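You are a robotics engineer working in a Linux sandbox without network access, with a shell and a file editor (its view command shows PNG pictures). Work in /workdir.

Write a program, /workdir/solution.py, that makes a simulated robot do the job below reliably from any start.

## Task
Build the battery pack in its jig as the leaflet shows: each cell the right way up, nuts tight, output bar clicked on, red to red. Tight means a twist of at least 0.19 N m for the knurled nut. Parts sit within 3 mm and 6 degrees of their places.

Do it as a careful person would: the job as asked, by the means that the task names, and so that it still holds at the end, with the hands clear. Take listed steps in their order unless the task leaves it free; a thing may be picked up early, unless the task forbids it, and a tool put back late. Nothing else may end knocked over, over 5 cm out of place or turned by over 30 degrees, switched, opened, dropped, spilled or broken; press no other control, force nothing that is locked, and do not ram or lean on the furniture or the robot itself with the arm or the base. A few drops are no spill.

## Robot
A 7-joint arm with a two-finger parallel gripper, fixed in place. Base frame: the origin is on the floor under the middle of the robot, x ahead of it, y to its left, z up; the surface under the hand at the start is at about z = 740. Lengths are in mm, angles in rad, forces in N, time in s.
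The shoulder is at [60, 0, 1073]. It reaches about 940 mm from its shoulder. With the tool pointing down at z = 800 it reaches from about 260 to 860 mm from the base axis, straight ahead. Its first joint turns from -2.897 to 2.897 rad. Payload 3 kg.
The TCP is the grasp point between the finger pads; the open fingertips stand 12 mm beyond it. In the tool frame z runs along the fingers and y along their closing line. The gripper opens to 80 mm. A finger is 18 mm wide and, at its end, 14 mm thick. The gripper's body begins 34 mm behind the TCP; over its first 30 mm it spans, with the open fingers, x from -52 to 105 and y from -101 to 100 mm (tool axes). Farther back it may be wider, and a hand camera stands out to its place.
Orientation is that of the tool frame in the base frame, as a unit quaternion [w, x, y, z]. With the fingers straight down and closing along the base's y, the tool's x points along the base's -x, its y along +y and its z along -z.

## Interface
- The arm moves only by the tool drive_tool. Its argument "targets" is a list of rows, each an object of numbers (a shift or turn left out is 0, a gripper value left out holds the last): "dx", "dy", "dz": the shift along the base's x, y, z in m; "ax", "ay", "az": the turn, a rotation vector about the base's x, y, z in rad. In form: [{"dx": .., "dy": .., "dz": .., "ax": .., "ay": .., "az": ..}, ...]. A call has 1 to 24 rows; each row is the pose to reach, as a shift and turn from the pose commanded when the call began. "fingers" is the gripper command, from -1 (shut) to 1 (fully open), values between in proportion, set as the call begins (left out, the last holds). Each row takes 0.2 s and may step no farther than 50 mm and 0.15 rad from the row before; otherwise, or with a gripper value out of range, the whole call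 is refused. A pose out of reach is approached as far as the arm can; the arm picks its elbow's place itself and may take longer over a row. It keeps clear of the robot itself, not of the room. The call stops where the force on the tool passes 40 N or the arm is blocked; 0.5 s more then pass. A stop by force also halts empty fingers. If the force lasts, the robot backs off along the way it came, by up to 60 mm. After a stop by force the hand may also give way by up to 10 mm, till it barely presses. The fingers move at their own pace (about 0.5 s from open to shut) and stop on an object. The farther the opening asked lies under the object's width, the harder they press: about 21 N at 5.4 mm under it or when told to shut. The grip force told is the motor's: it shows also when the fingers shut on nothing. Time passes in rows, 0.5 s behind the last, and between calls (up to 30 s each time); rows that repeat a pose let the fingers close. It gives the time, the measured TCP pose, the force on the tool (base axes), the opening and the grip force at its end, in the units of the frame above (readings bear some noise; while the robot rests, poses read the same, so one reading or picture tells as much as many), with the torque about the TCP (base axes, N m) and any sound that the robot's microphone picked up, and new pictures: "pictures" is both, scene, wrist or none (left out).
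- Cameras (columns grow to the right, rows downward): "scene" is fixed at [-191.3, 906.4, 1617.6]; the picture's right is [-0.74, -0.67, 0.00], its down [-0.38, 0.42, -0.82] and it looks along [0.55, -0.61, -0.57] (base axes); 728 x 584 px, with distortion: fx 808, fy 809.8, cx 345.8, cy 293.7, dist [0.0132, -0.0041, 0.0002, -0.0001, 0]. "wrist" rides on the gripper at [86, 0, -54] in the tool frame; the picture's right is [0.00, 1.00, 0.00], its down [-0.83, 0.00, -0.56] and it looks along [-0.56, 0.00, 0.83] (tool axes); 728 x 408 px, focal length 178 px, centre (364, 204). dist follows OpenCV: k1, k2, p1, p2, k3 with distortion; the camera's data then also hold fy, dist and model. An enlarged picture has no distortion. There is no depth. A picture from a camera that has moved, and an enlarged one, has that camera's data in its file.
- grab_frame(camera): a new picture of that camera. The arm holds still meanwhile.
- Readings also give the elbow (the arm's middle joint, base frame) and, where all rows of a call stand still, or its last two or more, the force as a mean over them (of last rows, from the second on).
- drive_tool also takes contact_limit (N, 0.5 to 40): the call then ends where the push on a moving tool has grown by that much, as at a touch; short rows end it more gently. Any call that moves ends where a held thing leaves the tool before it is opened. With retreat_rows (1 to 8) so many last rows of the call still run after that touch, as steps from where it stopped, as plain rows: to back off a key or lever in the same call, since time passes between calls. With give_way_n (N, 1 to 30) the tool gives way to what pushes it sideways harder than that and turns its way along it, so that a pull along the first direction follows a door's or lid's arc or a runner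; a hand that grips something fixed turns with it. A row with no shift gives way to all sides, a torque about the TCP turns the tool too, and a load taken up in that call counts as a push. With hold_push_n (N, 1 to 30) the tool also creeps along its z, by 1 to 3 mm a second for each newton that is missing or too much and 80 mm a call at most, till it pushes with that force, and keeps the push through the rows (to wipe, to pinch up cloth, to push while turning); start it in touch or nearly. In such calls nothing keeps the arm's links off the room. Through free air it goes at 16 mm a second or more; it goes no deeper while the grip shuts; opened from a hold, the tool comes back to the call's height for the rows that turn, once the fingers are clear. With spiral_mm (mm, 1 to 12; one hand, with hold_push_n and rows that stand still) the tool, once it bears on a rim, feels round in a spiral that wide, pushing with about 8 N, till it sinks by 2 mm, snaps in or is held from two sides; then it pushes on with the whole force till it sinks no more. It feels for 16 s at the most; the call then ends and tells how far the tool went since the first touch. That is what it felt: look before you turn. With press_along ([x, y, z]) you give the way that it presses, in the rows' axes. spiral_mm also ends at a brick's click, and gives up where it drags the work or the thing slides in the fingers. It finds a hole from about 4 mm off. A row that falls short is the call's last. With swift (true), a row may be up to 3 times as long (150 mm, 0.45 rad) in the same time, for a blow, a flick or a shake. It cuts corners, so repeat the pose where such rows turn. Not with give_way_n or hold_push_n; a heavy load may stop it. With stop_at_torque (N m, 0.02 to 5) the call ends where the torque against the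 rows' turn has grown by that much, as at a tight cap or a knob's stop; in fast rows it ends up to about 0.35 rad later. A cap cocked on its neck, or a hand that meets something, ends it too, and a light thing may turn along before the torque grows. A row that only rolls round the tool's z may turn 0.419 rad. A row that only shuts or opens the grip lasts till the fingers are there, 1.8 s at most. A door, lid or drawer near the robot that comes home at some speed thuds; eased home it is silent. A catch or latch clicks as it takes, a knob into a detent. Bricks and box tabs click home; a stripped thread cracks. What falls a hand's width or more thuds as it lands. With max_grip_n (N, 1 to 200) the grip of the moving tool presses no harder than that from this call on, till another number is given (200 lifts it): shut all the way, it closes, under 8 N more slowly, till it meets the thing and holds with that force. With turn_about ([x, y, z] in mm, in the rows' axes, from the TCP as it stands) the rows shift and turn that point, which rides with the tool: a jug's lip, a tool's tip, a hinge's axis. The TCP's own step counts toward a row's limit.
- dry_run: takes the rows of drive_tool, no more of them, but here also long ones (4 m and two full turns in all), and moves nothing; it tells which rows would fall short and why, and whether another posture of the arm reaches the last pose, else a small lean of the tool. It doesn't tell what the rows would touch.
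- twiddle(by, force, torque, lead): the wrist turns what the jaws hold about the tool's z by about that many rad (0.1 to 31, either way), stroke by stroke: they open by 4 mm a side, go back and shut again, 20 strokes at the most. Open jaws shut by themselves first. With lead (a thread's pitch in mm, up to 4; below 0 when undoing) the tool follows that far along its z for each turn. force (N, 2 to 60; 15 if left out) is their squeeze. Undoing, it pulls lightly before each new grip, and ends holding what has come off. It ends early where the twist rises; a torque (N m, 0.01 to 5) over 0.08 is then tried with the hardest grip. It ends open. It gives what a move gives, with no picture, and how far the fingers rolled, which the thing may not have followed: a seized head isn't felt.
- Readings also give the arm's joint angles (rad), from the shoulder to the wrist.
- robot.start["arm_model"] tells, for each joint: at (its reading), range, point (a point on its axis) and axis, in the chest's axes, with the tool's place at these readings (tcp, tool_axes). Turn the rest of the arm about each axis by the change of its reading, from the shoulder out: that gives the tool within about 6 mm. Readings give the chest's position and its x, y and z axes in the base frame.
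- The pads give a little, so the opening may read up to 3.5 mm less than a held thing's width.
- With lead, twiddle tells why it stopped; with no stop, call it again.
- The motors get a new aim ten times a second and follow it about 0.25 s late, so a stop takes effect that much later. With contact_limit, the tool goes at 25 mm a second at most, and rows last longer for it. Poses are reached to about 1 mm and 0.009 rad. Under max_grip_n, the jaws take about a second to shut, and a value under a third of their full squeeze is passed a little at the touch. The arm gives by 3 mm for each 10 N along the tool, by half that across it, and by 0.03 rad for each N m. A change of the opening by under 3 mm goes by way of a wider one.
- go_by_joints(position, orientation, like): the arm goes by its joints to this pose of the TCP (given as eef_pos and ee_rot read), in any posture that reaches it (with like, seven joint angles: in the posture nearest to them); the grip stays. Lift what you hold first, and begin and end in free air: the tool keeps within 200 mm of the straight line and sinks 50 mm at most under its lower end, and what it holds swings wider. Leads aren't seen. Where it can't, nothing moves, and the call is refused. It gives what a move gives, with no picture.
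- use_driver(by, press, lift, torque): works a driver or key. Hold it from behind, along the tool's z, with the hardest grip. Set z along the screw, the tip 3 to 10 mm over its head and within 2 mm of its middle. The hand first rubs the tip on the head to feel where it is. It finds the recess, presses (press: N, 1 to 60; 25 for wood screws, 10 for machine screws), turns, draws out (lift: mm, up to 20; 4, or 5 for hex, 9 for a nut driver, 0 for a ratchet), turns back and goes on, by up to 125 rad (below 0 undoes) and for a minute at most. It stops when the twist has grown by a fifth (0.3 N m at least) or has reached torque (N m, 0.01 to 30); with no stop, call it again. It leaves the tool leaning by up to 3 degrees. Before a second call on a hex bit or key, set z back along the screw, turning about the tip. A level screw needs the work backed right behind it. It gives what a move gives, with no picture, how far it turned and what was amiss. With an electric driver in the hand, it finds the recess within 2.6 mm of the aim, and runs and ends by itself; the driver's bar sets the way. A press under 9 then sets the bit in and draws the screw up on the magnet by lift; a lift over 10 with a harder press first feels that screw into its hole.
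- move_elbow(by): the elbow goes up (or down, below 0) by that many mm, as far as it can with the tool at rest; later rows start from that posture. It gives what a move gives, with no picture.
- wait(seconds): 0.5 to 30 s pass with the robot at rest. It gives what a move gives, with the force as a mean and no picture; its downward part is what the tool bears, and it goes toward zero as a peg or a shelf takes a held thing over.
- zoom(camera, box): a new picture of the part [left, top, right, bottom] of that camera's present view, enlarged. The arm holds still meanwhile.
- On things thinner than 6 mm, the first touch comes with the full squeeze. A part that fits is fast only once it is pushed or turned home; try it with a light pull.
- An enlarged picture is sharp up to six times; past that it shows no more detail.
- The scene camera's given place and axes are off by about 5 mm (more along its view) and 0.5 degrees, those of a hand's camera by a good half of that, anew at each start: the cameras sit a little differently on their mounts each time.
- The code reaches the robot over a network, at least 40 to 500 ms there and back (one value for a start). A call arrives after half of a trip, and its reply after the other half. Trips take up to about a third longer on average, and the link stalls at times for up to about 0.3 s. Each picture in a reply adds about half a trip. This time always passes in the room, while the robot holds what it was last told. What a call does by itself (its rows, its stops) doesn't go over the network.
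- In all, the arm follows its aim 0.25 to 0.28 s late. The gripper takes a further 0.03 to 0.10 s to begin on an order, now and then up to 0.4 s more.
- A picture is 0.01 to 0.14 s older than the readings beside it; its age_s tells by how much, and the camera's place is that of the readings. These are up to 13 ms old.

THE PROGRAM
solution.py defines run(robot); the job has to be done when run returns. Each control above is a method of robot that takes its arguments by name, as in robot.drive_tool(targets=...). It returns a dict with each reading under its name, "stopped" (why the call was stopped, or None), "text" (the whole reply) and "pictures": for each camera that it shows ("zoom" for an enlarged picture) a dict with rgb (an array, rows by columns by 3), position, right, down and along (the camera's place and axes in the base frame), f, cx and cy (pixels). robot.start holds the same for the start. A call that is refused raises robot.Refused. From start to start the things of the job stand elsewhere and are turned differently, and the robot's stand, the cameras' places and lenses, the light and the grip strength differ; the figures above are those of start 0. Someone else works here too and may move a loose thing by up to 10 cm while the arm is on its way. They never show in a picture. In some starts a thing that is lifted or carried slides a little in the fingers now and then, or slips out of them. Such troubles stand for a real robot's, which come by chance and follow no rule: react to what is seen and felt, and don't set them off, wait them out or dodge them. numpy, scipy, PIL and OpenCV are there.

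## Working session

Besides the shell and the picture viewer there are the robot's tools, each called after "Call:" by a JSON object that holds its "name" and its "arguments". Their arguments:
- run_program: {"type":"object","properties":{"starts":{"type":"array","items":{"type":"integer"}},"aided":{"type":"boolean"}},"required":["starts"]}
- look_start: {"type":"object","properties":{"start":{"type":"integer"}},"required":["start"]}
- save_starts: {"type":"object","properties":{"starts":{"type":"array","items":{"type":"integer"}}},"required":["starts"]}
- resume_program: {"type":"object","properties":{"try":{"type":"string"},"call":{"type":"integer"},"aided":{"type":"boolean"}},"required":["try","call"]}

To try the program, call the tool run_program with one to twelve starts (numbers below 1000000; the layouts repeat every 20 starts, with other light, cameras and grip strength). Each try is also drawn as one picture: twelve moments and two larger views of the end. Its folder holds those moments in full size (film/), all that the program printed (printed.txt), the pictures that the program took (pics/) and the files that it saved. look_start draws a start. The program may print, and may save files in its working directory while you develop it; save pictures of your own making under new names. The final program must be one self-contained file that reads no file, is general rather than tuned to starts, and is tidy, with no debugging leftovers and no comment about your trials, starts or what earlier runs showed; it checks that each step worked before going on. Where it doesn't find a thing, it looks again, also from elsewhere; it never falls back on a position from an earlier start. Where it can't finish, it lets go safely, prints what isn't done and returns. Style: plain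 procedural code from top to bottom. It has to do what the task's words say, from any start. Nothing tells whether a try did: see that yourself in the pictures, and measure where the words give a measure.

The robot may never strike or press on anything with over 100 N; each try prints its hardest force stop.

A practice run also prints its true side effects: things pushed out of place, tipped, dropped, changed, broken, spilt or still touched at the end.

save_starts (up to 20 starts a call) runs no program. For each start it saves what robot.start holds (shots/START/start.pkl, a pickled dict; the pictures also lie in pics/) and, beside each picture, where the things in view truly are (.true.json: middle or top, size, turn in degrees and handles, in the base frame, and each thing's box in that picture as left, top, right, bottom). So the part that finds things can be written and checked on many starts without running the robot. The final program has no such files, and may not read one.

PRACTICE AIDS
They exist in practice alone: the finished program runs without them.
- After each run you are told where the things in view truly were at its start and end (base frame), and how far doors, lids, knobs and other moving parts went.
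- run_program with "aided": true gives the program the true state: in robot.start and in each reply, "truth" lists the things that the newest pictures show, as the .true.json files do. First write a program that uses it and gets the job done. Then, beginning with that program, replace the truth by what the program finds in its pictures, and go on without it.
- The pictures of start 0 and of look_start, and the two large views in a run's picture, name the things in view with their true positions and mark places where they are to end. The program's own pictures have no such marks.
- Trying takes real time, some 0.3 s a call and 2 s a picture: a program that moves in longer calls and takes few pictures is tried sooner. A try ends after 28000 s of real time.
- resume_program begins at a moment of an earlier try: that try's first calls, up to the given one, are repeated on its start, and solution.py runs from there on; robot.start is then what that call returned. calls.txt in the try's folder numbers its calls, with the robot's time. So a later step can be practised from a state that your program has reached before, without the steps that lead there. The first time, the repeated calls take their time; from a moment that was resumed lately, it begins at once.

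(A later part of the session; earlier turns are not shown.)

```bash
cd /workdir; cat dev/src/a_head.py dev/src/b_models.py dev/src/c_vision.py
```

```text
"""Builds the battery pack in its jig: cells, upper holder, bus bars, lid, nuts, output bar.

Lengths are in mm. A pose is a 4 x 4 matrix in the base frame. Every part has its origin in the
middle of its foot, with z up; the jig has its x axis pointing to the red post.
"""
import re
from functools import cache
from itertools import product
from operator import itemgetter
from types import SimpleNamespace

import cv2
import numpy as np
from scipy.spatial import ConvexHull, cKDTree
from scipy.spatial.transform import Rotation

UP = np.array([0.0, 0.0, 1.0])
SHOULDER = np.array([60.0, 0.0, 1073.0])
first = itemgetter(0)


# ---------------------------------------------------------------- geometry

def frame(at=(0, 0, 0), turn=(0, 0, 0)):
    pose = np.eye(4)
    pose[:3, :3] = Rotation.from_rotvec(turn).as_matrix()
    pose[:3, 3] = at
    return pose


def spin(degrees, axis=UP):
    return frame(turn=np.radians(degrees) * np.asarray(axis, float))


def inverse(pose):
    return np.linalg.inv(pose)


def mapped(pose, points):
    return np.asarray(points, float) @ pose[:3, :3].T + pose[:3, 3]


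def placed(poses, points):
    """The points under each of many poses."""
    return points @ poses[:, :3, :3].transpose(0, 2, 1) + poses[:, None, :3, 3]


def within(area, points):
    """Which points lie over a convex area, given by the equations of its sides."""
    return (points[:, :2] @ area[:, :2].T + area[:, 2]).max(1) < 0


def raised(pose, by):
    return frame((0, 0, by)) @ pose


def unit(vector):
    return vector / np.maximum(np.linalg.norm(vector, axis=-1, keepdims=True), 1e-9)


def turn_between(start, end):
    return Rotation.from_matrix(end[:3, :3] @ start[:3, :3].T).as_rotvec()


def swing(start, end):
    """The smallest turn that takes one unit vector to another."""
    axis = np.cross(start, end)
    return frame(turn=unit(axis) * np.arctan2(np.linalg.norm(axis), np.dot(start, end)))


def angle(one, other):
    return np.degrees(np.arccos(np.clip(np.dot(one, other), -1, 1)))


def apart(one, other):
    """The distance of two poses seen from above."""
    return np.linalg.norm(one[:2, 3] - other[:2, 3])


def bearing(point):
    return np.degrees(np.arctan2(point[1] - SHOULDER[1], point[0] - SHOULDER[0]))


def radius(point):
    return np.linalg.norm(point[:2] - SHOULDER[:2])


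def polar(distance, degrees, z):
    return mapped(spin(degrees), [distance, 0, z]) + [*SHOULDER[:2], 0]


def hand_pose(at, yaw, lean=0.0):
    """Fingers down, the camera trailing the heading yaw; lean points the fingers along it."""
    return frame(at) @ spin(yaw) @ spin(180 - lean, (0, 1, 0))


# ---------------------------------------------------------------- shapes of the things

def rectangle(half_x, half_y, x=0.0, y=0.0):
    return [(x - half_x, y - half_y), (x + half_x, y - half_y),
            (x + half_x, y + half_y), (x - half_x, y + half_y)]


def circle(r, x=0.0, y=0.0):
    around = np.radians(np.arange(0, 360, 22.5))
    return np.c_[x + r * np.cos(around), y + r * np.sin(around)]


def hull(corners, colour=None):
    corners = np.asarray(corners, float)
    planes = np.unique(ConvexHull(corners).equations.round(6), axis=0)
    return {"planes": planes, "corners": corners, "colour": colour, "opaque": np.ptp(corners[:, 2]) > 1}


def block(outline, bottom, top, colour=None):
    return hull([(*corner, z) for corner in outline for z in (bottom, top)], colour)


def mark(outline, z, colour=None):
    return block(outline, z - 0.1, z + 0.1, colour)


def line(start, end, count, rounding=0.0):
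    """Edge samples: rows of a point, the edge's direction and the radius it is rounded with."""
    start, end = np.array(start, float), np.array(end, float)
    shares = np.linspace(0, 1, count + 2)[1:-1, None]
    return np.c_[start + (end - start) * shares, np.tile([*unit(end - start), rounding], (count, 1))]


def rod(r, bottom, top, x=0.0, count=8):
    return line((x, 0, bottom), (x, 0, top), count, r)


def loop(outline, z, pitch, rounding=0.0):
    sides = zip(outline, [*outline[1:], outline[0]])
    return np.vstack([line((*a, z), (*b, z), max(2, int(np.hypot(*np.subtract(b, a)) / pitch)), rounding)
                      for a, b in sides])


def ring(r, z, x=0.0, y=0.0, count=24, rounding=0.0):
    around = (np.arange(count) + 0.5) * 2 * np.pi / count
    cos, sin = np.cos(around), np.sin(around)
    return np.c_[x + r * cos, y + r * sin, np.full(count, z), -sin, cos, 0 * sin, np.full(count, rounding)]


def crossing(solid, origins, directions, shrink=0.0):
    """Where each ray enters and leaves a convex solid; it misses if it leaves first."""
    normals, offsets = solid["planes"][:, :3], solid["planes"][:, 3]
    rate = np.broadcast_to(directions @ normals.T, (len(origins), len(normals)))
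    reach = -(origins @ normals.T + offsets + shrink) / np.where(abs(rate) < 1e-9, 1e-9, rate)
    entering = rate <= -1e-9
    return np.where(entering, reach, -np.inf).max(1), np.where(entering, np.inf, reach).min(1)


def hidden(points, eye, solids, shrink=0.5):
    covered = np.zeros(len(points), bool)
    for solid in solids:
        enter, leave = crossing(solid, points, eye - points, shrink)
        covered |= np.maximum(enter, 0) < np.minimum(leave, 1)
    return covered


def surface(solids, pitch):
    """Points spread over the solids' faces, for judging clearances."""
    clouds = []
    for solid in solids:
        corners = solid["corners"]
        for a, b, c in corners[ConvexHull(corners).simplices]:
            steps = int(max(np.linalg.norm([b - a, c - a, c - b], axis=1)) / pitch * 1.5) + 1
            u, v = np.mgrid[:steps + 1, :steps + 1].reshape(2, -1, 1) / steps
            clouds.append((a + u * (b - a) + v * (c - a))[(u + v)[:, 0] < 1.001])
    cloud = np.vstack([solid["corners"] for solid in solids] + clouds)
    return cloud[np.unique(np.round(cloud / pitch * 1.5), axis=0, return_index=True)[1]]


def shape(solids, edges, repeat=180, pitch=4):
    """The model of a thing that looks the same every `repeat` degrees, or all round for 0."""
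    corners = np.vstack([solid["corners"] for solid in solids])
    middle = (corners.min(0) + corners.max(0)) / 2
    return {"solids": solids, "edges": np.vstack(edges), "groups": edges, "repeat": repeat,
            "corners": corners, "middle": middle, "cloud": surface(solids, pitch),
            "anchor": np.vstack(edges)[:, :3].mean(0),
            "span": np.linalg.norm(corners - middle, axis=1).max(), "height": corners[:, 2].max()}


HOLES = [(x, y) for x in (40.5, 13.5, -13.5, -40.5) for y in (21, -21)]
STUDS = (-82, 82)
PINS = (-40.5, 0, 40.5)
LID_TOP = 91.7
TIGHT = 0.19
EARS = [(96, -11), (96, 11), (90, 17), (-90, 17), (-96, 11), (-96, -11), (-90, -17), (90, -17)]
HALF_PLATE = [(57, -36), (57, -17), (90, -17), (96, -11), (96, 11), (90, 17), (57, 17), (57, 36)]
PLATE = HALF_PLATE + [(-x, -y) for x, y in HALF_PLATE]


def jig_shape():
    solids = [block(rectangle(111, 51), 0, 5, "white"), block(rectangle(57, 36), 5, 27, "slate")]
    solids += [mark(circle(12, x, y), 27) for x, y in HOLES]
    for x, colour in zip(STUDS, ("black", "red")):
        solids += [block(rectangle(19.5, 17, np.sign(x) * 76.5), 5, 15, colour),
                   block(circle(7, x), 15, 66, colour), block(circle(3, x), 66, 105.4)]
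    edges = [loop(rectangle(57, 36), 27, 6)] + [ring(12, 27, x, y) for x, y in HOLES]
    edges += [rod(3, 72, 100, x) for x in STUDS] + [rod(6.9, 30, 62, x) for x in STUDS]
    return shape(solids, edges, repeat=360)


def cell_shape(plus_up):
    if plus_up:
        solids = [block(circle(10.5), 0, 66, "teal"), block(circle(10.5), 66, 69.5, "red"),
                  block(circle(4.8), 69.5, 70, "metal"), mark(circle(8.8), 0, "metal")]
        edges = [ring(10.0, 69.5, count=36), ring(4.8, 69.4), ring(10.4, 65.5, count=16), ring(10.25, 0.3, count=16), ring(8.8, 0)]
    else:
        solids = [block(circle(10.5), 4, 70, "teal"), block(circle(10.5), 0.5, 4), mark(circle(8.8), 70, "metal")]
        edges = [ring(10.0, 70), ring(8.8, 70, count=36), ring(10.4, 4, count=16), ring(10, 0.4, count=16), ring(4.8, 0.6)]
    return shape(solids, edges + [rod(10.5, 16, 65, count=16)], repeat=0, pitch=3)


def holder_shape():
    solids = [block(rectangle(57, 36), 0, 13, "yellow"), block(EARS, 0, 13, "yellow")]
    solids += [block(rectangle(55, 1.25, 0, y), 13, 18, "yellow") for y in (-34.15, 34.15)]
    solids += [block(rectangle(1, 34, x), 13, 18, "yellow") for x in (-54, -27, 27, 54)]
    solids += [mark(circle(11, x, y), 13, "not yellow") for x, y in HOLES]
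    edges = [loop(PLATE, 0, 7), loop(PLATE, 13, 7), loop(rectangle(53.1, 32.9), 18, 7)]
    edges += [line((x, -32, 18), (x, 32, 18), 9) for x in (-28, -26, 26, 28)]
    edges += [ring(11, 13, x, y, 14) for x, y in HOLES] + [ring(3.3, 13, x, 0, 12) for x in STUDS]
    return shape(solids, edges, pitch=3)


def bar_shape(colour):
    half = 25 if colour == "blue" else 11.85
    solids = [block(rectangle(half, 32), 0, 6, colour), block(circle(5.9), 6, 27, "brass")]
    edges = [loop(rectangle(half - 1.2, 30.7), 5, 3, 1.2), loop(rectangle(half - 0.9, 31), 0.6, 3, 0.7),
             ring(4.5, 26.85, count=32), rod(5.9, 9, 23)]
    for y in (-20, 20) * (colour != "blue"):
        strokes = [rectangle(5.6, 1.35, 0, y)] + [rectangle(1.35, 5.6, 0, y)] * (colour == "red")
        solids += [mark(stroke, 6.6) for stroke in strokes]
        signs = np.vstack([loop(stroke, 6.7, 1.5) for stroke in strokes])
        edges += [signs[np.abs(signs[:, :2] - (0, y)).max(1) > 2]]
    return shape(solids, edges, pitch=3)


def lid_shape():
    solids = [block(rectangle(57, 36), 0, 5, "white"), block(EARS, 0, 5, "white")]
    solids += [mark(circle(7, x), 5, "not white") for x in PINS]
    edges = [loop(PLATE, z, 5) for z in (0, 5)]
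    edges += [ring(7, 5, x) for x in PINS] + [ring(3.3, 5, x, 0, 12) for x in STUDS]
    return shape(solids, edges, pitch=3)


def nut_shape():
    solids = [mark(circle(3.35), 15), mark(circle(3.35), 0), block(circle(12.4), 4, 15), block(circle(7), 0, 4)]
    solids += [mark(circle(r), z, "metal") for r, z in ((11.8, 14.95), (11.8, 4), (7, 0.05))]
    edges = [ring(11.75, 15, count=40), ring(3.35, 15), ring(12.6, 4, count=12), rod(12.8, 5, 14, count=3),
             ring(7, 0, count=16), ring(3.35, 0)]
    return shape(solids, edges, repeat=0, pitch=3)


def output_shape():
    solids = [block(rectangle(54, 13), 0, 21, "orange"), block(rectangle(8.5, 4.75), 21, 29, "yellow"),
              block(circle(8, 40.5), 21, 22.3, "red"), block(circle(8, -40.5), 21, 22.3, "black")]
    edges = [line((-48, y, z), (48, y, z), 20) for y in (-13, 13) for z in (0, 21)]
    edges += [line((x, -7, z), (x, 7, z), 6) for x in (-54, 54) for z in (0, 21)]
    edges += [ring(8, 22.3, x) for x in (-40.5, 40.5)] + [loop(rectangle(8.5, 4.75), 29, 2)]
    return shape(solids, edges, repeat=360, pitch=3)


def rack_shape():
    holes = [(x, y) for x in (-70.5, -23.5, 23.5, 70.5) for y in (-28, 28)]
    solids = [block(rectangle(92.5, 50), 0, 19, "beige")] + [mark(circle(13, x, y), 19) for x, y in holes]
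    edges = [line((-82, y, 19), (82, y, 19), 24) for y in (-50, 50)]
    edges += [line((x, -40, 19), (x, 40, 19), 12) for x in (-92.5, 92.5)]
    return shape(solids, edges, pitch=5)


def leaflet_shape():
    sheet = hull([(x, y, z) for x, z in ((0, 0), (150, 265), (193, 0)) for y in (-210, 210)], "white")
    edges = [line((0, -210, 1), (0, 210, 1), 40)] + [line((0, y, 1), (100, y, 177), 20) for y in (-210, 210)]
    return shape([sheet], edges, repeat=360, pitch=12)


SHAPES = {"leaflet": leaflet_shape(), "jig": jig_shape(), "rack": rack_shape(),
          "lid": lid_shape(), "upper holder": holder_shape(), "output bar": output_shape(),
          "blue bus bar": bar_shape("blue"), "red bus bar": bar_shape("red"),
          "black bus bar": bar_shape("black"), "plus cell": cell_shape(True),
          "minus cell": cell_shape(False), "nut": nut_shape()}


# What lies on the table: kind, count, usual height over the table, and by how many degrees it may be tipped.
INVENTORY = [("rack", 1, 0, []), ("lid", 1, 11, [0]), ("upper holder", 1, 2, [0]), ("output bar", 1, 4, [0, 90]),
             ("blue bus bar", 1, 3, [0, 25, 132]), ("red bus bar", 1, 3, [0, 25, 106]),
             ("black bus bar", 1, 3, [0, 25, 106]), ("plus cell", 4, 3, [0, 30, 60, 90]),
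             ("minus cell", 4, 4, [0, 30, 60, 90]), ("nut", 2, 4, [0, 40, 70, 110, 180])]


def hand_boxes(opening):
    """The hand as boxes in its own frame, each a middle and half sizes; the fingers come first."""
    fingers = [((0, side * (opening + thick) / 2, z), (9, thick / 2, half))
               for thick, z, half in ((14, 3, 9), (20, -10, 4), (26, -24, 10)) for side in (1, -1)]
    body = [((0, 0, -72), (32, 101, 38)), ((-42, 0, -67), (10, 45, 33)),
            ((68, 0, -62), (37, 25, 28)), ((0, 0, -185), (55, 55, 75))]
    return np.array(fingers + body, float)


def hand_corners(opening):
    signs = np.mgrid[-1:2:2, -1:2:2, -1:2:2].reshape(3, -1).T
    return np.vstack([middle + signs * half for middle, half in hand_boxes(opening)])

# ---------------------------------------------------------------- finding things in pictures

# Colour once the picture is balanced on the table, tolerance in tint, tolerance in brightness.
PALETTE = {"table": ((110, 128, 118), 0.06, 0.7), "white": ((175, 175, 177), 0.08, 0.45),
           "metal": ((150, 151, 155), 0.075, 0.6), "beige": ((128, 125, 115), 0.055, 0.45),
           "wood": ((136, 115, 89), 0.12, 0.5), "slate": ((72, 74, 82), 0.13, 0.45),
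           "black": ((32, 32, 33), 0.2, 0.6), "red": ((146, 44, 42), 0.35, 0.7),
           "orange": ((163, 84, 32), 0.25, 0.7), "yellow": ((150, 122, 33), 0.28, 0.9),
           "brass": ((130, 100, 32), 0.35, 1.0), "blue": ((41, 68, 129), 0.3, 0.8),
           "teal": ((32, 90, 82), 0.4, 0.9)}


def tint(rgb):
    logs = np.log(np.asarray(rgb, np.float32) + 8)
    return np.stack([logs[..., 0] - logs[..., 1], logs[..., 2] - logs[..., 1], logs.max(-1)], -1)


def camera_pose(picture):
    pose = frame(picture["position"])
    axes = np.c_[picture["right"], picture["down"], picture["along"]]
    pose[:3, :3] = Rotation.from_matrix(axes).as_matrix()
    return pose


def make_view(picture, pose, gain):
    rgb = picture["rgb"] * gain
    glare = np.clip((picture["rgb"].min(2, keepdims=True) - np.float32(225)) / 20, 0, 1)
    rgb += glare * (rgb.max(2, keepdims=True) - rgb)
    return {"pose": pose, "f": picture["f"], "centre": np.array([picture["cx"], picture["cy"]]) - 0.5,
            "size": np.array(rgb.shape[1::-1]), "maps": {}, "blockers": [],
            "tint": tint(cv2.GaussianBlur(rgb, (0, 0), 0.6)),
            "smooth": cv2.GaussianBlur(np.sqrt(rgb * 255), (0, 0), 0.9)}


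def pixels(view, points):
    local = mapped(inverse(view["pose"]), points)
    return local[..., :2] / np.maximum(local[..., 2:], 1) * view["f"] + view["centre"]


def framed(view, spots, border=0):
    return ((spots >= border) & (spots <= view["size"] - 1 - border)).all(-1)


def colour_at(view, colour, points):
    """How much each point looks like the colour (0 to 1), and whether it is in the picture."""
    name = colour.split()[-1]
    if name not in view["maps"]:
        rgb, tint_room, light_room = PALETTE[name]
        off = (((view["tint"] - tint(rgb)) / np.float32([tint_room, tint_room, light_room])) ** 2).sum(-1)
        view["maps"][name] = 1 / (1 + off ** 3)
    spots = pixels(view, points)
    inside = framed(view, spots)
    column, row = np.moveaxis((spots * inside[..., None] + 0.5).astype(int), -1, 0)
    value = view["maps"][name][row, column]
    return (value if colour == name else 1 - value) * inside, inside


def share_of(views, colour, points):
    """For each set of points, how much of what the views show of it has the colour."""
    value, inside = np.sum([colour_at(view, colour, points) for view in views], axis=(0, -1))
    return value / (inside + points.shape[-2] / 4)


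@cache
def looks(kind, facing):
    """Sample points by colour for the thing seen from a direction, with a halo of other colour."""
    model = SHAPES[kind]
    span, axes = model["span"], swing(UP, unit(np.array(facing) + 1e-6))
    pitch = min(span, 14 + span / 3) / 12
    grid = np.mgrid[-span - 9:span + 9:pitch, -span - 9:span + 9:pitch].reshape(2, -1).T
    origins = mapped(axes, np.c_[grid, np.full(len(grid), span)]) + model["middle"]
    spans = np.array([crossing(solid, origins, -axes[:3, 2]) for solid in model["solids"]])
    depths = np.where(spans[:, 0] < spans[:, 1], spans[:, 0], np.inf)
    depth, hit = depths.min(0), np.isfinite(depths.min(0))
    colours = np.array([solid["colour"] or "" for solid in model["solids"]], object)[depths.argmin(0)]
    if (colours[hit] != "").mean() < 0.2:
        return []
    gap, nearest = cKDTree(grid[hit]).query(grid)
    halo = (gap > 2.5) & (gap < 3.5 + 1.5 * pitch)
    colours[halo] = "not " + next(solid["colour"] for solid in model["solids"] if solid["colour"])
    depth[halo] = depth[hit][nearest[halo]] + 2
    groups = []
    for name in sorted(set(colours[hit | halo]) - {""}):
        chosen = np.flatnonzero((hit | halo) & (colours == name))
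        weight = np.sqrt(len(chosen))
        chosen = np.random.default_rng(0).permutation(chosen)[:int(3 * weight)]
        groups.append((name, origins[chosen] - depth[chosen, None] * axes[:3, 2], weight))
    return groups


def colour_match(view, groups, poses):
    if not groups:
        return 0
    total, seen, weights = 0, 0, sum(weight for _, _, weight in groups)
    for colour, points, weight in groups:
        value, inside = colour_at(view, colour, placed(poses, points))
        total += weight * np.log(0.03 + value.sum(1) / np.maximum(inside.sum(1), 1))
        seen += weight * inside.mean(1)
    return np.exp(total / weights) * np.minimum(1, seen / weights / 0.8) ** 2


def likeness(views, kind, poses):
    """How well the colours agree with each pose (0 to 1): the mean of the two best views."""
    middles, scores = poses[:, :3] @ [*SHAPES[kind]["middle"], 1], np.zeros((len(views), len(poses)))
    for view, row in zip(views, scores):
        facings = np.round(3 * np.einsum("nij,ni->nj", poses[:, :3, :3], unit(view["pose"][:3, 3] - middles)))
        codes = np.where(framed(view, pixels(view, middles)), facings @ (1, 7, 49), 0)
        for code in set(codes) - {0}:
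            chosen = codes == code
            row[chosen] = colour_match(view, looks(kind, tuple(facings[chosen][0])), poses[chosen])
    return np.sort(scores, axis=0)[-2:].mean(0)


def nudged(pose, pivot, steps):
    """The pose after each row of steps: a shift and a turn about the pivot."""
    moves = np.tile(np.eye(4), (len(steps), 1, 1))
    moves[:, :3, :3] = Rotation.from_rotvec(steps[:, 3:]).as_matrix()
    moves[:, :3, 3] = pivot + steps[:, :3] - moves[:, :3, :3] @ pivot
    return moves @ pose


def climb(views, kind, pose, spread, axes=np.eye(3)):
    """Improves a pose by colour; spread tells how far to search along and about the axes."""
    pivot, both = mapped(pose, SHAPES[kind]["anchor"]), np.kron(np.eye(2), axes.T)
    random, mean, spread = np.random.default_rng(0), np.zeros(6), np.array(spread, float)
    for _ in range(5):
        steps = mean + random.normal(size=(120, 6)) * spread
        best = steps[np.argsort(likeness(views, kind, nudged(pose, pivot, steps @ both)))[-10:]]
        mean, spread = best.mean(0), 0.65 * best.std(0) + 0.3 * spread
    pose = nudged(pose, pivot, mean[None] @ both)
    return likeness(views, kind, pose)[0], pose[0]


def hunt(views, kind, rest, area, most):
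    """Searches an area for the thing resting as `rest` at any heading; gives (score, pose) pairs."""
    groups = [group for group in looks(kind, tuple(np.round(3 * rest[2, :3]))) if "not" not in group[0]]
    colour, points, _ = max(groups, key=itemgetter(2))
    points = mapped(rest, points)
    middle = points.mean(0)
    size = np.linalg.norm(points - middle, axis=1).max()
    pitch = np.clip(size / 9, 4, 22)
    grid = np.mgrid[150:1050:pitch, -700:800:pitch, 0:1].reshape(3, -1).T
    grid = grid[within(area, grid)]
    core, halo = (ring(r, middle[2], count=8)[:, :3] for r in (min(size / 2, 11 if size < 100 else 45), size + 8))
    hints = np.array([colour_at(view, colour, grid[:, None] + core)[0].mean(1) for view in views])
    keep = hints.max(0) > 0.3
    grid, hints = grid[keep], hints[:, keep]
    hints *= [1 - 0.8 * colour_at(view, colour, grid[:, None] + halo)[0].mean(1) for view in views]
    grid = grid[np.argsort(-np.sort(hints, axis=0)[-2:].sum(0))[:700]]
    headings = np.arange(0, (SHAPES[kind]["repeat"] if rest[2, 2] > 0.99 else 360) or 1, 15)
    turned = np.array([spin(heading) @ frame(-middle * (1, 1, 0)) @ rest for heading in headings])
    spots, poses = np.repeat(grid, len(headings), axis=0), np.tile(turned, (len(grid), 1, 1))
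    poses[:, :3, 3] += spots
    scores, found = likeness(views, kind, poses), []
    while len(found) < most and scores.max(initial=0) > 0.3:
        best = scores.argmax()
        found.append((scores[best], poses[best]))
        scores[np.linalg.norm(spots - spots[best], axis=1) < max(15, 0.6 * size)] = 0
    return found


def edges_seen(kind, eye):
    """The edge samples that show from a place in the thing's frame; rounded ones only as outlines."""
    model = SHAPES[kind]
    rounded = model["edges"][model["edges"][:, 6] > 0]
    samples = np.vstack([model["edges"], rounded * (1, 1, 1, -1, -1, -1, 1)])
    rays, rounding = unit(samples[:, :3] - eye), samples[:, 6:]
    samples[:, :3] += rounding * unit(np.cross(rays, samples[:, 3:6]))
    return samples[~hidden(samples[:, :3] + 2.5 * rays * (rounding > 0), eye, model["solids"])]


def edge_equations(view, kind, pose, reach, pivot):
    """For each visible edge sample: how it moves with the pose, and how far off the picture's edge is."""
    eye = view["pose"][:3, 3]
    samples = edges_seen(kind, mapped(inverse(pose), eye))
    points = mapped(pose, samples[:, :3])
    spots = pixels(view, points)
    visible = framed(view, spots, 4)
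    for place, solids in view["blockers"]:
        back = inverse(place)
        visible &= ~hidden(mapped(back, points), mapped(back, eye), solids, -0.7)
    if visible.sum() < 6:
        return np.zeros((0, 6)), np.zeros(0), np.zeros(0, bool), 1.0
    points, spots = points[visible], spots[visible]
    along = unit(pixels(view, points + 0.1 * samples[visible, 3:6] @ pose[:3, :3].T) - spots)
    across = along[:, ::-1] * (-1, 1)
    scale = view["f"] / ((points - eye) @ view["pose"][:3, 2])
    room = max(2.0, reach * np.median(scale))
    steps = np.arange(-room - 1.5, room + 1.6, 0.5)
    lanes = spots[:, None] + across[:, None] * steps[:, None]
    profile = sum(cv2.remap(view["smooth"], (lanes + along[:, None] * shift).astype(np.float32), None,
                            cv2.INTER_LINEAR, borderMode=cv2.BORDER_REPLICATE) for shift in (-1.5, 0, 1.5))
    slope = np.linalg.norm(profile[:, 2:] - profile[:, :-2], axis=2) / 3
    before, here, after, steps = slope[:, :-2], slope[:, 1:-1], slope[:, 2:], steps[2:-2]
    merit = np.minimum(here, 14) * ((here >= after) & (here > before)) * np.exp(-1.4 * (steps / room) ** 2)
    pick = np.arange(len(spots)), merit.argmax(1)
    bend = np.minimum(before[pick] - 2 * here[pick] + after[pick], -1e-6)
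    offsets = steps[pick[1]] + np.clip(0.25 * (before[pick] - after[pick]) / bend, -0.5, 0.5)
    depthward = ((spots - view["centre"]) * across).sum(1) / view["f"]
    pull = np.c_[across, -depthward] @ view["pose"][:3, :3].T * scale[:, None]
    found = (merit[pick] > 0) & (here[pick] > 2.5)
    return np.c_[pull, np.cross(points - pivot, pull)], offsets, found, np.median(scale)


def robust_step(rows, offsets, tolerance, stiffness, drift):
    """Least squares that discounts outliers, with a spring holding the answer near a prior."""
    step = np.zeros(len(drift))
    for loosen in (3, 2, 1.3, 1, 1):
        weights = 1 / (1 + ((rows @ step - offsets) / (tolerance * loosen)) ** 2) / tolerance ** 2
        weighted = rows.T * weights / 8
        step = np.linalg.solve(weighted @ rows + stiffness, weighted @ offsets - stiffness @ drift)
    return step


def fit(views, kind, pose, leeway, axes=np.eye(3), search=4):
    """Fits the thing's edges to the pictures; gives the share of edges that agree, and the pose.

    leeway tells how far the answer is expected to lie from the given pose, along and about the axes,
    and search how far aside the edges are looked for.
    """
    both = np.kron(np.eye(2), axes)
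    stiffness, drift = both @ np.diag(np.array(leeway, float) ** -2) @ both.T, np.zeros(6)
    for reach in np.geomspace(search, 0.5, 1 + round(2 * np.log2(2 * search))):
        pivot = mapped(pose, SHAPES[kind]["anchor"])
        parts = [edge_equations(view, kind, pose, reach, pivot) for view in views]
        rows, offsets, found = (np.concatenate([part[k] for part in parts]) for k in range(3))
        tolerance = np.concatenate([np.full(len(part[1]), max(0.5, reach * part[3] / 6)) for part in parts])
        step = robust_step(rows[found], offsets[found], tolerance[found], stiffness, drift)
        pose, drift = nudged(pose, pivot, step[None])[0], drift + step
    agree = found & (abs(rows @ step - offsets) < 2.2 * tolerance)
    return agree.sum() / max(len(agree), 30), pose
```

```bash
cd /workdir; cat dev/src/d_motion.py dev/src/e_look.py
```

```text
# ---------------------------------------------------------------- moving the arm

class Setback(Exception):
    """A step did not work out as planned."""


def note(rig, reply):
    w, x, y, z = reply["ee_rot"]
    rig.tool = frame(reply["eef_pos"], Rotation.from_quat([x, y, z, w]).as_rotvec())
    rig.gap = reply["finger_gap"]
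    return reply


def attitude(pose):
    """Place, lean and heading of the hand, the heading unwound as the last joint has it."""
    lean, ahead = swing(-UP, pose[:3, 2]), bearing(pose[:3, 3])
    side = lean[:3, :3].T @ pose[:3, 0]
    heading = np.degrees(np.arctan2(-side[1], -side[0]))
    return np.r_[pose[:3, 3], turn_between(np.eye(4), lean), (heading - ahead + 135) % 360 - 135 + ahead]


def twist(pose):
    """The hand's heading from the arm's own, in degrees."""
    return attitude(pose)[6] - bearing(pose[:3, 3])


def reachable(pose):
    """Whether the arm gets there with its elbow up and its wrist joints off their ends."""
    along = pose[:3, 2]
    inward = SHOULDER - (pose[:3, 3] - 207 * along)
    wrist = 88 * unit(inward - along * (inward @ along)) - inward
    stretch, side = np.linalg.norm(wrist), unit(np.cross(UP, wrist))
    if not 255 < stretch < 712:
        return False
    dip = np.arccos((stretch ** 2 + 47600) / (786 * stretch)) + 0.21
    forearm = np.cos(dip) * unit(wrist) + np.sin(dip) * np.cross(side, unit(wrist))
    return np.cross(forearm, along) @ side > -0.2 and abs(twist(pose) - 45) < 151 - 50 * abs(along @ side)


def within_reach(pose):
    """The pose, drawn toward the robot or away from it as far as the arm needs."""
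    inward = np.r_[unit(SHOULDER[:2] - pose[:2, 3]), 0] * np.sign(radius(pose[:3, 3]) - 500)
    shifted = (frame(inward * by) @ pose for by in range(0, 200, 5))
    return next(filter(reachable, shifted), pose)


def route(start, end, pace=45):
    """Poses that ease from start to end, at most pace apart."""
    origin, change = attitude(start), attitude(end) - attitude(start)
    if abs(change[6]) > 340:
        change[6] -= np.sign(change[6]) * 360
    turn = np.linalg.norm(change[3:6]) + np.radians(abs(change[6]))
    count = int(np.ceil(1.5 * max(np.linalg.norm(change[:3]) / pace, turn / 0.14, 0.1)))
    shares = np.arange(1, count + 1) / count
    stages = origin + change * (shares ** 2 * (3 - 2 * shares))[:, None]
    return [frame(stage[:3], stage[3:6]) @ hand_pose((0, 0, 0), stage[6]) for stage in stages]


def rows_from(start, poses):
    steps = [np.r_[(pose[:3, 3] - start[:3, 3]) / 1000, turn_between(start, pose)] for pose in poses]
    return [dict(zip(("dx", "dy", "dz", "ax", "ay", "az"), step.tolist())) for step in steps]


def drive(rig, poses, **options):
    """Runs through the poses until something stops the arm; gives the last reply."""
    start = rig.tool
    for done in range(0, len(poses), 24):
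        part = poses[done:done + 24]
        reply, start = note(rig, rig.robot.drive_tool(targets=rows_from(start, part), **options)), part[-1]
        if reply["stopped"]:
            break
    return reply


def check_hold(rig):
    if rig.held and abs(rig.gap - rig.held["width"]) > 3.5:
        kind, rig.held = rig.held["kind"], None
        raise Setback(f"the {kind} is not in the fingers")


def move(rig, *waypoints, pace=45):
    poses = [rig.tool]
    for waypoint in waypoints:
        poses += route(poses[-1], waypoint, pace)
    reply = drive(rig, poses[1:] + poses[-1:])
    check_hold(rig)
    if reply["stopped"] or np.linalg.norm(rig.tool[:3, 3] - poses[-1][:3, 3]) > 12:
        raise Setback(f"the arm did not get there: {reply['stopped'] or 'out of reach'}")


def settle(rig, pose, tolerance):
    """Takes out what is left of the error after a move."""
    probes = load(rig) if rig.held else ring(25, 0, count=4)[:, :3]
    for _ in range(6):
        errors = mapped(rig.tool, probes) - mapped(pose, probes)
        if np.linalg.norm(errors * (1, 1, 0.35), axis=1).max() < tolerance:
            return
        move(rig, pose)


def feel(rig, pose, limit, pace=2.0):
    """Creeps to the pose, but no farther than to a touch of `limit` newtons."""
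    count = int(np.linalg.norm(pose[:3, 3] - rig.tool[:3, 3]) / pace) + 1
    step = np.r_[pose[:3, 3] - rig.tool[:3, 3], turn_between(rig.tool, pose)]
    poses = nudged(rig.tool, rig.tool[:3, 3], np.outer(np.r_[1:count + 1, count] / count, step))
    reply = drive(rig, list(poses), contact_limit=limit)
    check_hold(rig)
    return reply


def set_fingers(rig, opening):
    drive(rig, [rig.tool] * 4, fingers=float(np.clip(opening / 40 - 1, -1, 1)))


def load(rig):
    """The corners of the held thing in the hand's frame."""
    if not rig.held:
        return np.zeros((0, 3))
    return mapped(rig.held["grip"], SHAPES[rig.held["kind"]]["corners"])


def aloft(rig, pose, least=160):
    """The pose, raised until the hand and a thing held in it pass over all the work."""
    lowest = mapped(pose, np.vstack([hand_corners(80), load(rig)]))[:, 2].min()
    return raised(pose, max(0, rig.table + 125 - lowest, rig.table + least - pose[2, 3]))


def travel(rig, pose):
    """Goes up, across and down to the pose."""
    move(rig, within_reach(aloft(rig, rig.tool)), within_reach(aloft(rig, pose)), pose)


def unwind(rig, pose):
    """Goes to a pose in free air with the elbow upright."""
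    x, y, z, w = Rotation.from_matrix(pose[:3, :3]).as_quat().tolist()
    posture = [float(np.radians(bearing(pose[:3, 3]))), 0.3, 0, 1.55, 0, 0.9, 0]
    move(rig, within_reach(aloft(rig, rig.tool)), within_reach(aloft(rig, rig.tool, 250)))
    try:
        note(rig, rig.robot.go_by_joints(position=pose[:3, 3].tolist(), orientation=[w, x, y, z], like=posture))
    except rig.robot.Refused:
        move(rig, pose)

# ---------------------------------------------------------------- looking

def snap(rig, box):
    picture = rig.robot.zoom(camera="wrist", box=[int(side) for side in box])["pictures"]["zoom"]
    if rig.gain is None:
        rig.gain = np.float32(PALETTE["table"][0] / np.median(picture["rgb"].reshape(-1, 3), axis=0))
    view = make_view(picture, camera_pose(picture) @ rig.mount, rig.gain)
    view["hand"] = (rig.tool, [block(rectangle(*half[:2], *middle[:2]), middle[2] - half[2], middle[2] + half[2])
                               for middle, half in hand_boxes(rig.gap)[:7]])
    return view


def snap_at(rig, kind, pose, margin):
    """An enlarged picture that holds the thing and a margin round it."""
    lens = {"pose": rig.tool @ rig.lens, "f": rig.focal, "centre": np.array([364, 204])}
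    corners = mapped(pose, SHAPES[kind]["corners"])
    spots = pixels(lens, corners)
    room = margin * rig.focal / np.linalg.norm(corners.mean(0) - lens["pose"][:3, 3])
    half = lens["centre"] * np.clip(((np.ptp(spots, axis=0) / 2 + room) / lens["centre"]).max(), 0.18, 1)
    middle = np.clip((spots.min(0) + spots.max(0)) / 2, half, 2 * lens["centre"] - half)
    return snap(rig, np.r_[middle - half, middle + half].round())


def refit(rig, views, thing, pose, leeway, **options):
    """Fits a thing to the views from a first pose, leaving out what fingers and neighbours hide."""
    near = [(other["pose"], [solid for solid in SHAPES[other["kind"]]["solids"] if solid["opaque"]])
            for other in rig.things if other is not thing and apart(other["pose"], pose) < 170]
    for view in views:
        view["blockers"] = [view["hand"], *near]
    return fit(views, thing["kind"], pose, leeway, **options)


def levelled(kind, pose, axis=UP):
    pivot = mapped(pose, SHAPES[kind]["anchor"])
    return frame(pivot) @ swing(pose[:3, 2], axis) @ frame(-pivot) @ pose


def end_for_end(kind):
    """The half turn that swaps the ends of the output bar, or top and foot of another thing."""
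    return spin(180) if kind == "output bar" else frame((0, 0, SHAPES[kind]["height"])) @ spin(180, (1, 0, 0))


def ends_swapped(views, kind, pose):
    """Whether the red end of a cell or of the output bar is not the one that the pose says."""
    if kind == "output bar":
        spot, red = ring(4, 22.3, 40.5), True
    elif "cell" in kind:
        spot, red = ring(8, 35 + np.copysign(33, pose[2, 2])), (pose[2, 2] > 0) == (kind == "plus cell")
    else:
        return False
    points = mapped(pose, spot[:, :3])
    return (share_of(views, "red", points[points[:, 2] > points[:, 2].mean() - 1]) > 0.35) != red


def pin_down(rig, views, thing):
    """Finds a loose thing's full pose near where it is thought to be; tells whether it is there."""
    kind, pose = thing["kind"], thing["pose"]
    starts, leeway = [pose], [6, 6, 6, 0.3, 0.3, 0.3]
    if SHAPES[kind]["span"] < 45:
        tilts = np.vstack([np.zeros((1, 7)), ring(0.35, 0, count=6), ring(0.7, 0, count=8)])[:, :3]
        for base in [levelled(kind, pose)] + [pose] * int(pose[2, 2] < 0.4):
            starts += list(nudged(base, mapped(pose, SHAPES[kind]["anchor"]), np.c_[0 * tilts, tilts]))
        starts += [levelled(kind, pose) @ end_for_end(kind)] * (kind == "nut")
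    best = refit(rig, views, thing, pose, leeway)
    for start in starts:
        if best[0] < 0.86:
            start = climb(views, kind, start, [4, 4, 4, 0.02, 0.02, 0.05])[1]
            best = max(best, refit(rig, views, thing, start, leeway), key=first)
    for axis in (UP, unit(best[1][:3, 2] * (1, 1, 0))):
        if angle(best[1][:3, 2], axis) < 14:
            level = refit(rig, views, thing, levelled(kind, best[1], axis), [2, 2, 2, 0.002, 0.002, 0.1])
            best = level if level[0] > best[0] - 0.03 else best
    agreement, pose = best
    thing["pose"] = pose @ end_for_end(kind) if ends_swapped(views, kind, pose) else pose
    return agreement > 0.75 or agreement > 0.55 and likeness(views, kind, thing["pose"][None])[0] > 0.35


def circle_jig(rig, jig):
    """Close pictures of the jig from all round."""
    views, ahead = [], bearing(jig["pose"][:3, 3])
    for heading, lean, distance in ((0, -25, 200), (-90, 0, 165), (0, 22, 185), (90, 0, 165), (180, -22, 180)):
        travel(rig, within_reach(hand_pose(jig["pose"][:3, 3], ahead + heading, lean) @ frame((0, 0, -distance))))
        views.append(snap_at(rig, "jig", jig["pose"], 5))
    return views


def calibrate(rig, jig, views):
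    """Works out from views of the jig both its pose and how the camera sits on the hand."""
    leeway = np.array([10, 10, 10, 0.002, 0.002, 0.1, 3, 3, 3, 0.006, 0.006, 0.006])
    drift = np.zeros(12)
    for rough in (True, False, False):
        pivot, equations = jig["pose"][:3, 3], []
        for view in views:
            pose = climb([view], "jig", jig["pose"], [4, 4, 2, 0, 0, 0.03])[1] if rough else jig["pose"]
            agreement, pose = refit(rig, [view], jig, pose, [4, 4, 4, 0.01, 0.01, 0.05])
            rows, offsets, found, _ = edge_equations(view, "jig", pose, 0.5, pivot)
            shift = np.r_[mapped(pose @ inverse(jig["pose"]), pivot) - pivot, turn_between(jig["pose"], pose)]
            pull, axes = rows[:, :3], view["pose"][:3, :3]
            lever = rows[:, 3:] + np.cross(pivot - view["pose"][:3, 3], pull)
            if agreement > 0.6:
                equations.append(np.c_[rows, -pull @ axes, -lever @ axes, offsets + rows @ shift][found])
        if len(equations) < 5:
            raise Setback("the jig was not seen well enough")
        equations = np.vstack(equations)
        step = robust_step(equations[:, :12], equations[:, 12], 0.7, np.diag(leeway ** -2), drift)
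        drift, correction = drift + step, frame(step[6:9], step[9:])
        jig["pose"], rig.mount = nudged(jig["pose"], pivot, step[None, :6])[0], rig.mount @ correction
        for view in views:
            view["pose"] = view["pose"] @ correction
    rig.table = jig["pose"][2, 3]


def overview(rig, attempt):
    """Pictures of the whole table, taken from somewhat other places at each attempt."""
    aside, views = (0, 9, -9)[attempt % 3], []
    for distance, degrees in ((500, -24), (640, -25), (640, 8), (640, 40), (500, 38), (480, 7)):
        pose = hand_pose(polar(distance, degrees + aside, 1080), degrees + aside, -12)
        if views:
            move(rig, pose)
        else:
            unwind(rig, pose)
            set_fingers(rig, 80)
        views.append(snap(rig, (121, 0, 607, 272)))
    return views


def map_table(rig, views):
    """Notes the outline of the table top, where it is not bare, and where the wooden board lies."""
    grid = np.moveaxis(np.mgrid[100:1200:5, -800:900:5, 0:1], 0, -1) + (0, 0, rig.table)
    bare = cv2.medianBlur(np.uint8(share_of(views, "table", grid) > 0.5), 3)
    labels = cv2.connectedComponents(cv2.morphologyEx(bare, cv2.MORPH_OPEN, np.ones((9, 9))))[1]
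    if not labels.any():
        raise Setback("the table is not to be seen")
    rig.area = ConvexHull(grid[labels == np.bincount(labels[labels > 0]).argmax()][:, 0, :2]).equations
    rig.covered = grid[bare == 0][:, 0]
    wood = cv2.medianBlur(np.uint8(share_of(views, "wood", grid + 6 * UP) > 0.4), 5)
    rig.board = grid[wood > 0][:, 0] + 6 * UP


def find_leaflet(rig, views):
    """Finds the leaflet behind the jig by its white margin against the table."""
    patches = [("white", line((7, -205, 12), (7, 205, 12), 16)), ("table", line((-14, -205, 0), (-14, 205, 0), 16)),
               ("white", np.vstack([line((5, y, 9), (50, y, 88), 6) for y in (-200, 200)])),
               ("table", np.vstack([line((5, y, 0), (60, y, 0), 6) for y in (-228, 228)]))]
    x, y, heading = np.mgrid[100:450:12, -250:251:20, -0.5:0.51:0.06].reshape(3, -1)
    origin = rig.jig["pose"][:3, 3]
    poses = nudged(frame(origin), origin, np.c_[x, y, np.zeros((len(x), 3)), heading])
    scores = np.prod([share_of(views, colour, placed(poses, patch[:, :3])) for colour, patch in patches], axis=0)
    leaflet = {"kind": "leaflet", "fixed": False}
    fits = [refit(rig, views, leaflet, pose, [10, 15, 0.1, 1e-3, 1e-3, 0.05], search=16)
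            for pose in poses[np.argsort(-scores)[:5]]]
    agreement, leaflet["pose"] = max(fits, key=first)
    if agreement > 0.45:
        rig.things.append(leaflet)


def lying(kind, degrees, height, axis=None):
    """The thing tipped over by so many degrees, its lowest point at that height."""
    corners = SHAPES[kind]["corners"]
    length, width, _ = np.ptp(corners, axis=0)
    pose = spin(degrees, np.eye(3)[int(length < width + 1)] if axis is None else axis)
    return raised(pose, height - mapped(pose, corners)[:, 2].min())


def middle_of(thing):
    return mapped(thing["pose"], SHAPES[thing["kind"]]["middle"])


def cloud_of(things):
    clouds = [mapped(thing["pose"], SHAPES[thing["kind"]]["cloud"]) for thing in things]
    return np.vstack([np.zeros((0, 3)), *clouds])


def plausible(rig, thing):
    """Whether a thing can be there: not a picture on the leaflet, and not within another thing."""
    middle = middle_of(thing)
    body = 0.7 * cloud_of([thing]) + 0.3 * middle
    for other in rig.things:
        back = inverse(other["pose"])
        x, y, _ = mapped(back, middle)
        if other["kind"] == "leaflet" and x > 0 and abs(y) < 225:
            return False
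        points = np.insert(mapped(back, [middle] if other["fixed"] else body), 3, 1, axis=1)
        solids = [] if other["kind"] == "rack" else SHAPES[other["kind"]]["solids"]
        if any((points @ solid["planes"].T).max(1).min() < 0 for solid in solids):
            return False
    return body[:, 2].min() > rig.table - 5


def candidates(rig, views, kind, rests, wobble):
    """Things of a kind that the views may show resting in the given ways, each with its merit."""
    hints = [hint for degrees, height in rests
             for hint in hunt(views, kind, lying(kind, degrees, rig.table + height), rig.area, 10)]
    spread, finds = SHAPES[kind]["span"] / 25 + 1.5, []
    for _, pose in sorted(hints, key=first, reverse=True):
        thing = {"kind": kind, "pose": pose, "fixed": False}
        if len(finds) < 6 + len(rests) and plausible(rig, thing):
            score, pose = climb(views, kind, pose, [spread, spread, 4, wobble, wobble, 0.1])
            leeway = [2 * spread, 2 * spread, 3, 0.01 + wobble, 0.01 + wobble, 0.05]
            agreement, thing["pose"] = refit(rig, views, thing, pose, leeway, search=2 * spread)
            doubt = angle(thing["pose"][:3, 2], UP) / 700 + sum(apart(pose, spot) < 25 for spot in rig.doubted) / 10
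            finds.append((min(agreement, score + 0.25) + score / 2 - doubt, thing))
    return finds


def survey(rig, views):
    """Finds all that is not yet in the jig: first as it usually stands, then as it may have fallen."""
    rig.things = [thing for thing in rig.things if thing["fixed"] or apart(thing["pose"], rig.jig["pose"]) < 90]
    map_table(rig, views)
    find_leaflet(rig, views)
    finds = {kind: [] for kind, *_ in INVENTORY}
    for level, (kind, count, usual, tips) in product(range(3), INVENTORY):
        missing = count - sum(thing["kind"] == kind for thing in rig.things)
        rests = [(0, usual)], product(tips, (1, 14)), product(tips, range(28, 110, 15))
        finds[kind] += candidates(rig, views, kind, list(rests[level]), 0.12 * (level > 0)) if missing > 0 else []
        for merit, thing in sorted(finds[kind], key=first, reverse=True):
            if missing > 0 and merit > (1.05, 0.97, 0.78)[level] and plausible(rig, thing):
                rig.things.append(thing)
                missing -= 1


def forget(rig, thing):
    rig.things = [other for other in rig.things if other is not thing]


def inspect(rig, thing):
    """Looks at a thing from two sides; gives the views."""
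    middle, views = middle_of(thing), []
    distance = np.clip(radius(middle) + 30, 400, 810)
    for side in sorted((-1, 1), key=lambda side: side * (bearing(middle) - bearing(rig.tool[:3, 3]))):
        ahead = bearing(middle) + side * np.degrees(45 / distance)
        lean = np.clip((distance - 740) / 4.5, 0, 16)
        pose = hand_pose(polar(distance, ahead, rig.table + 250), ahead, lean)
        travel(rig, within_reach(pose @ spin(side * 25)))
        views.append(snap_at(rig, thing["kind"], thing["pose"], 60))
    if not pin_down(rig, views, thing):
        forget(rig, thing)
        rig.doubted.append(thing["pose"])
        raise Setback(f"the {thing['kind']} is not where it was seen")
    return views
```

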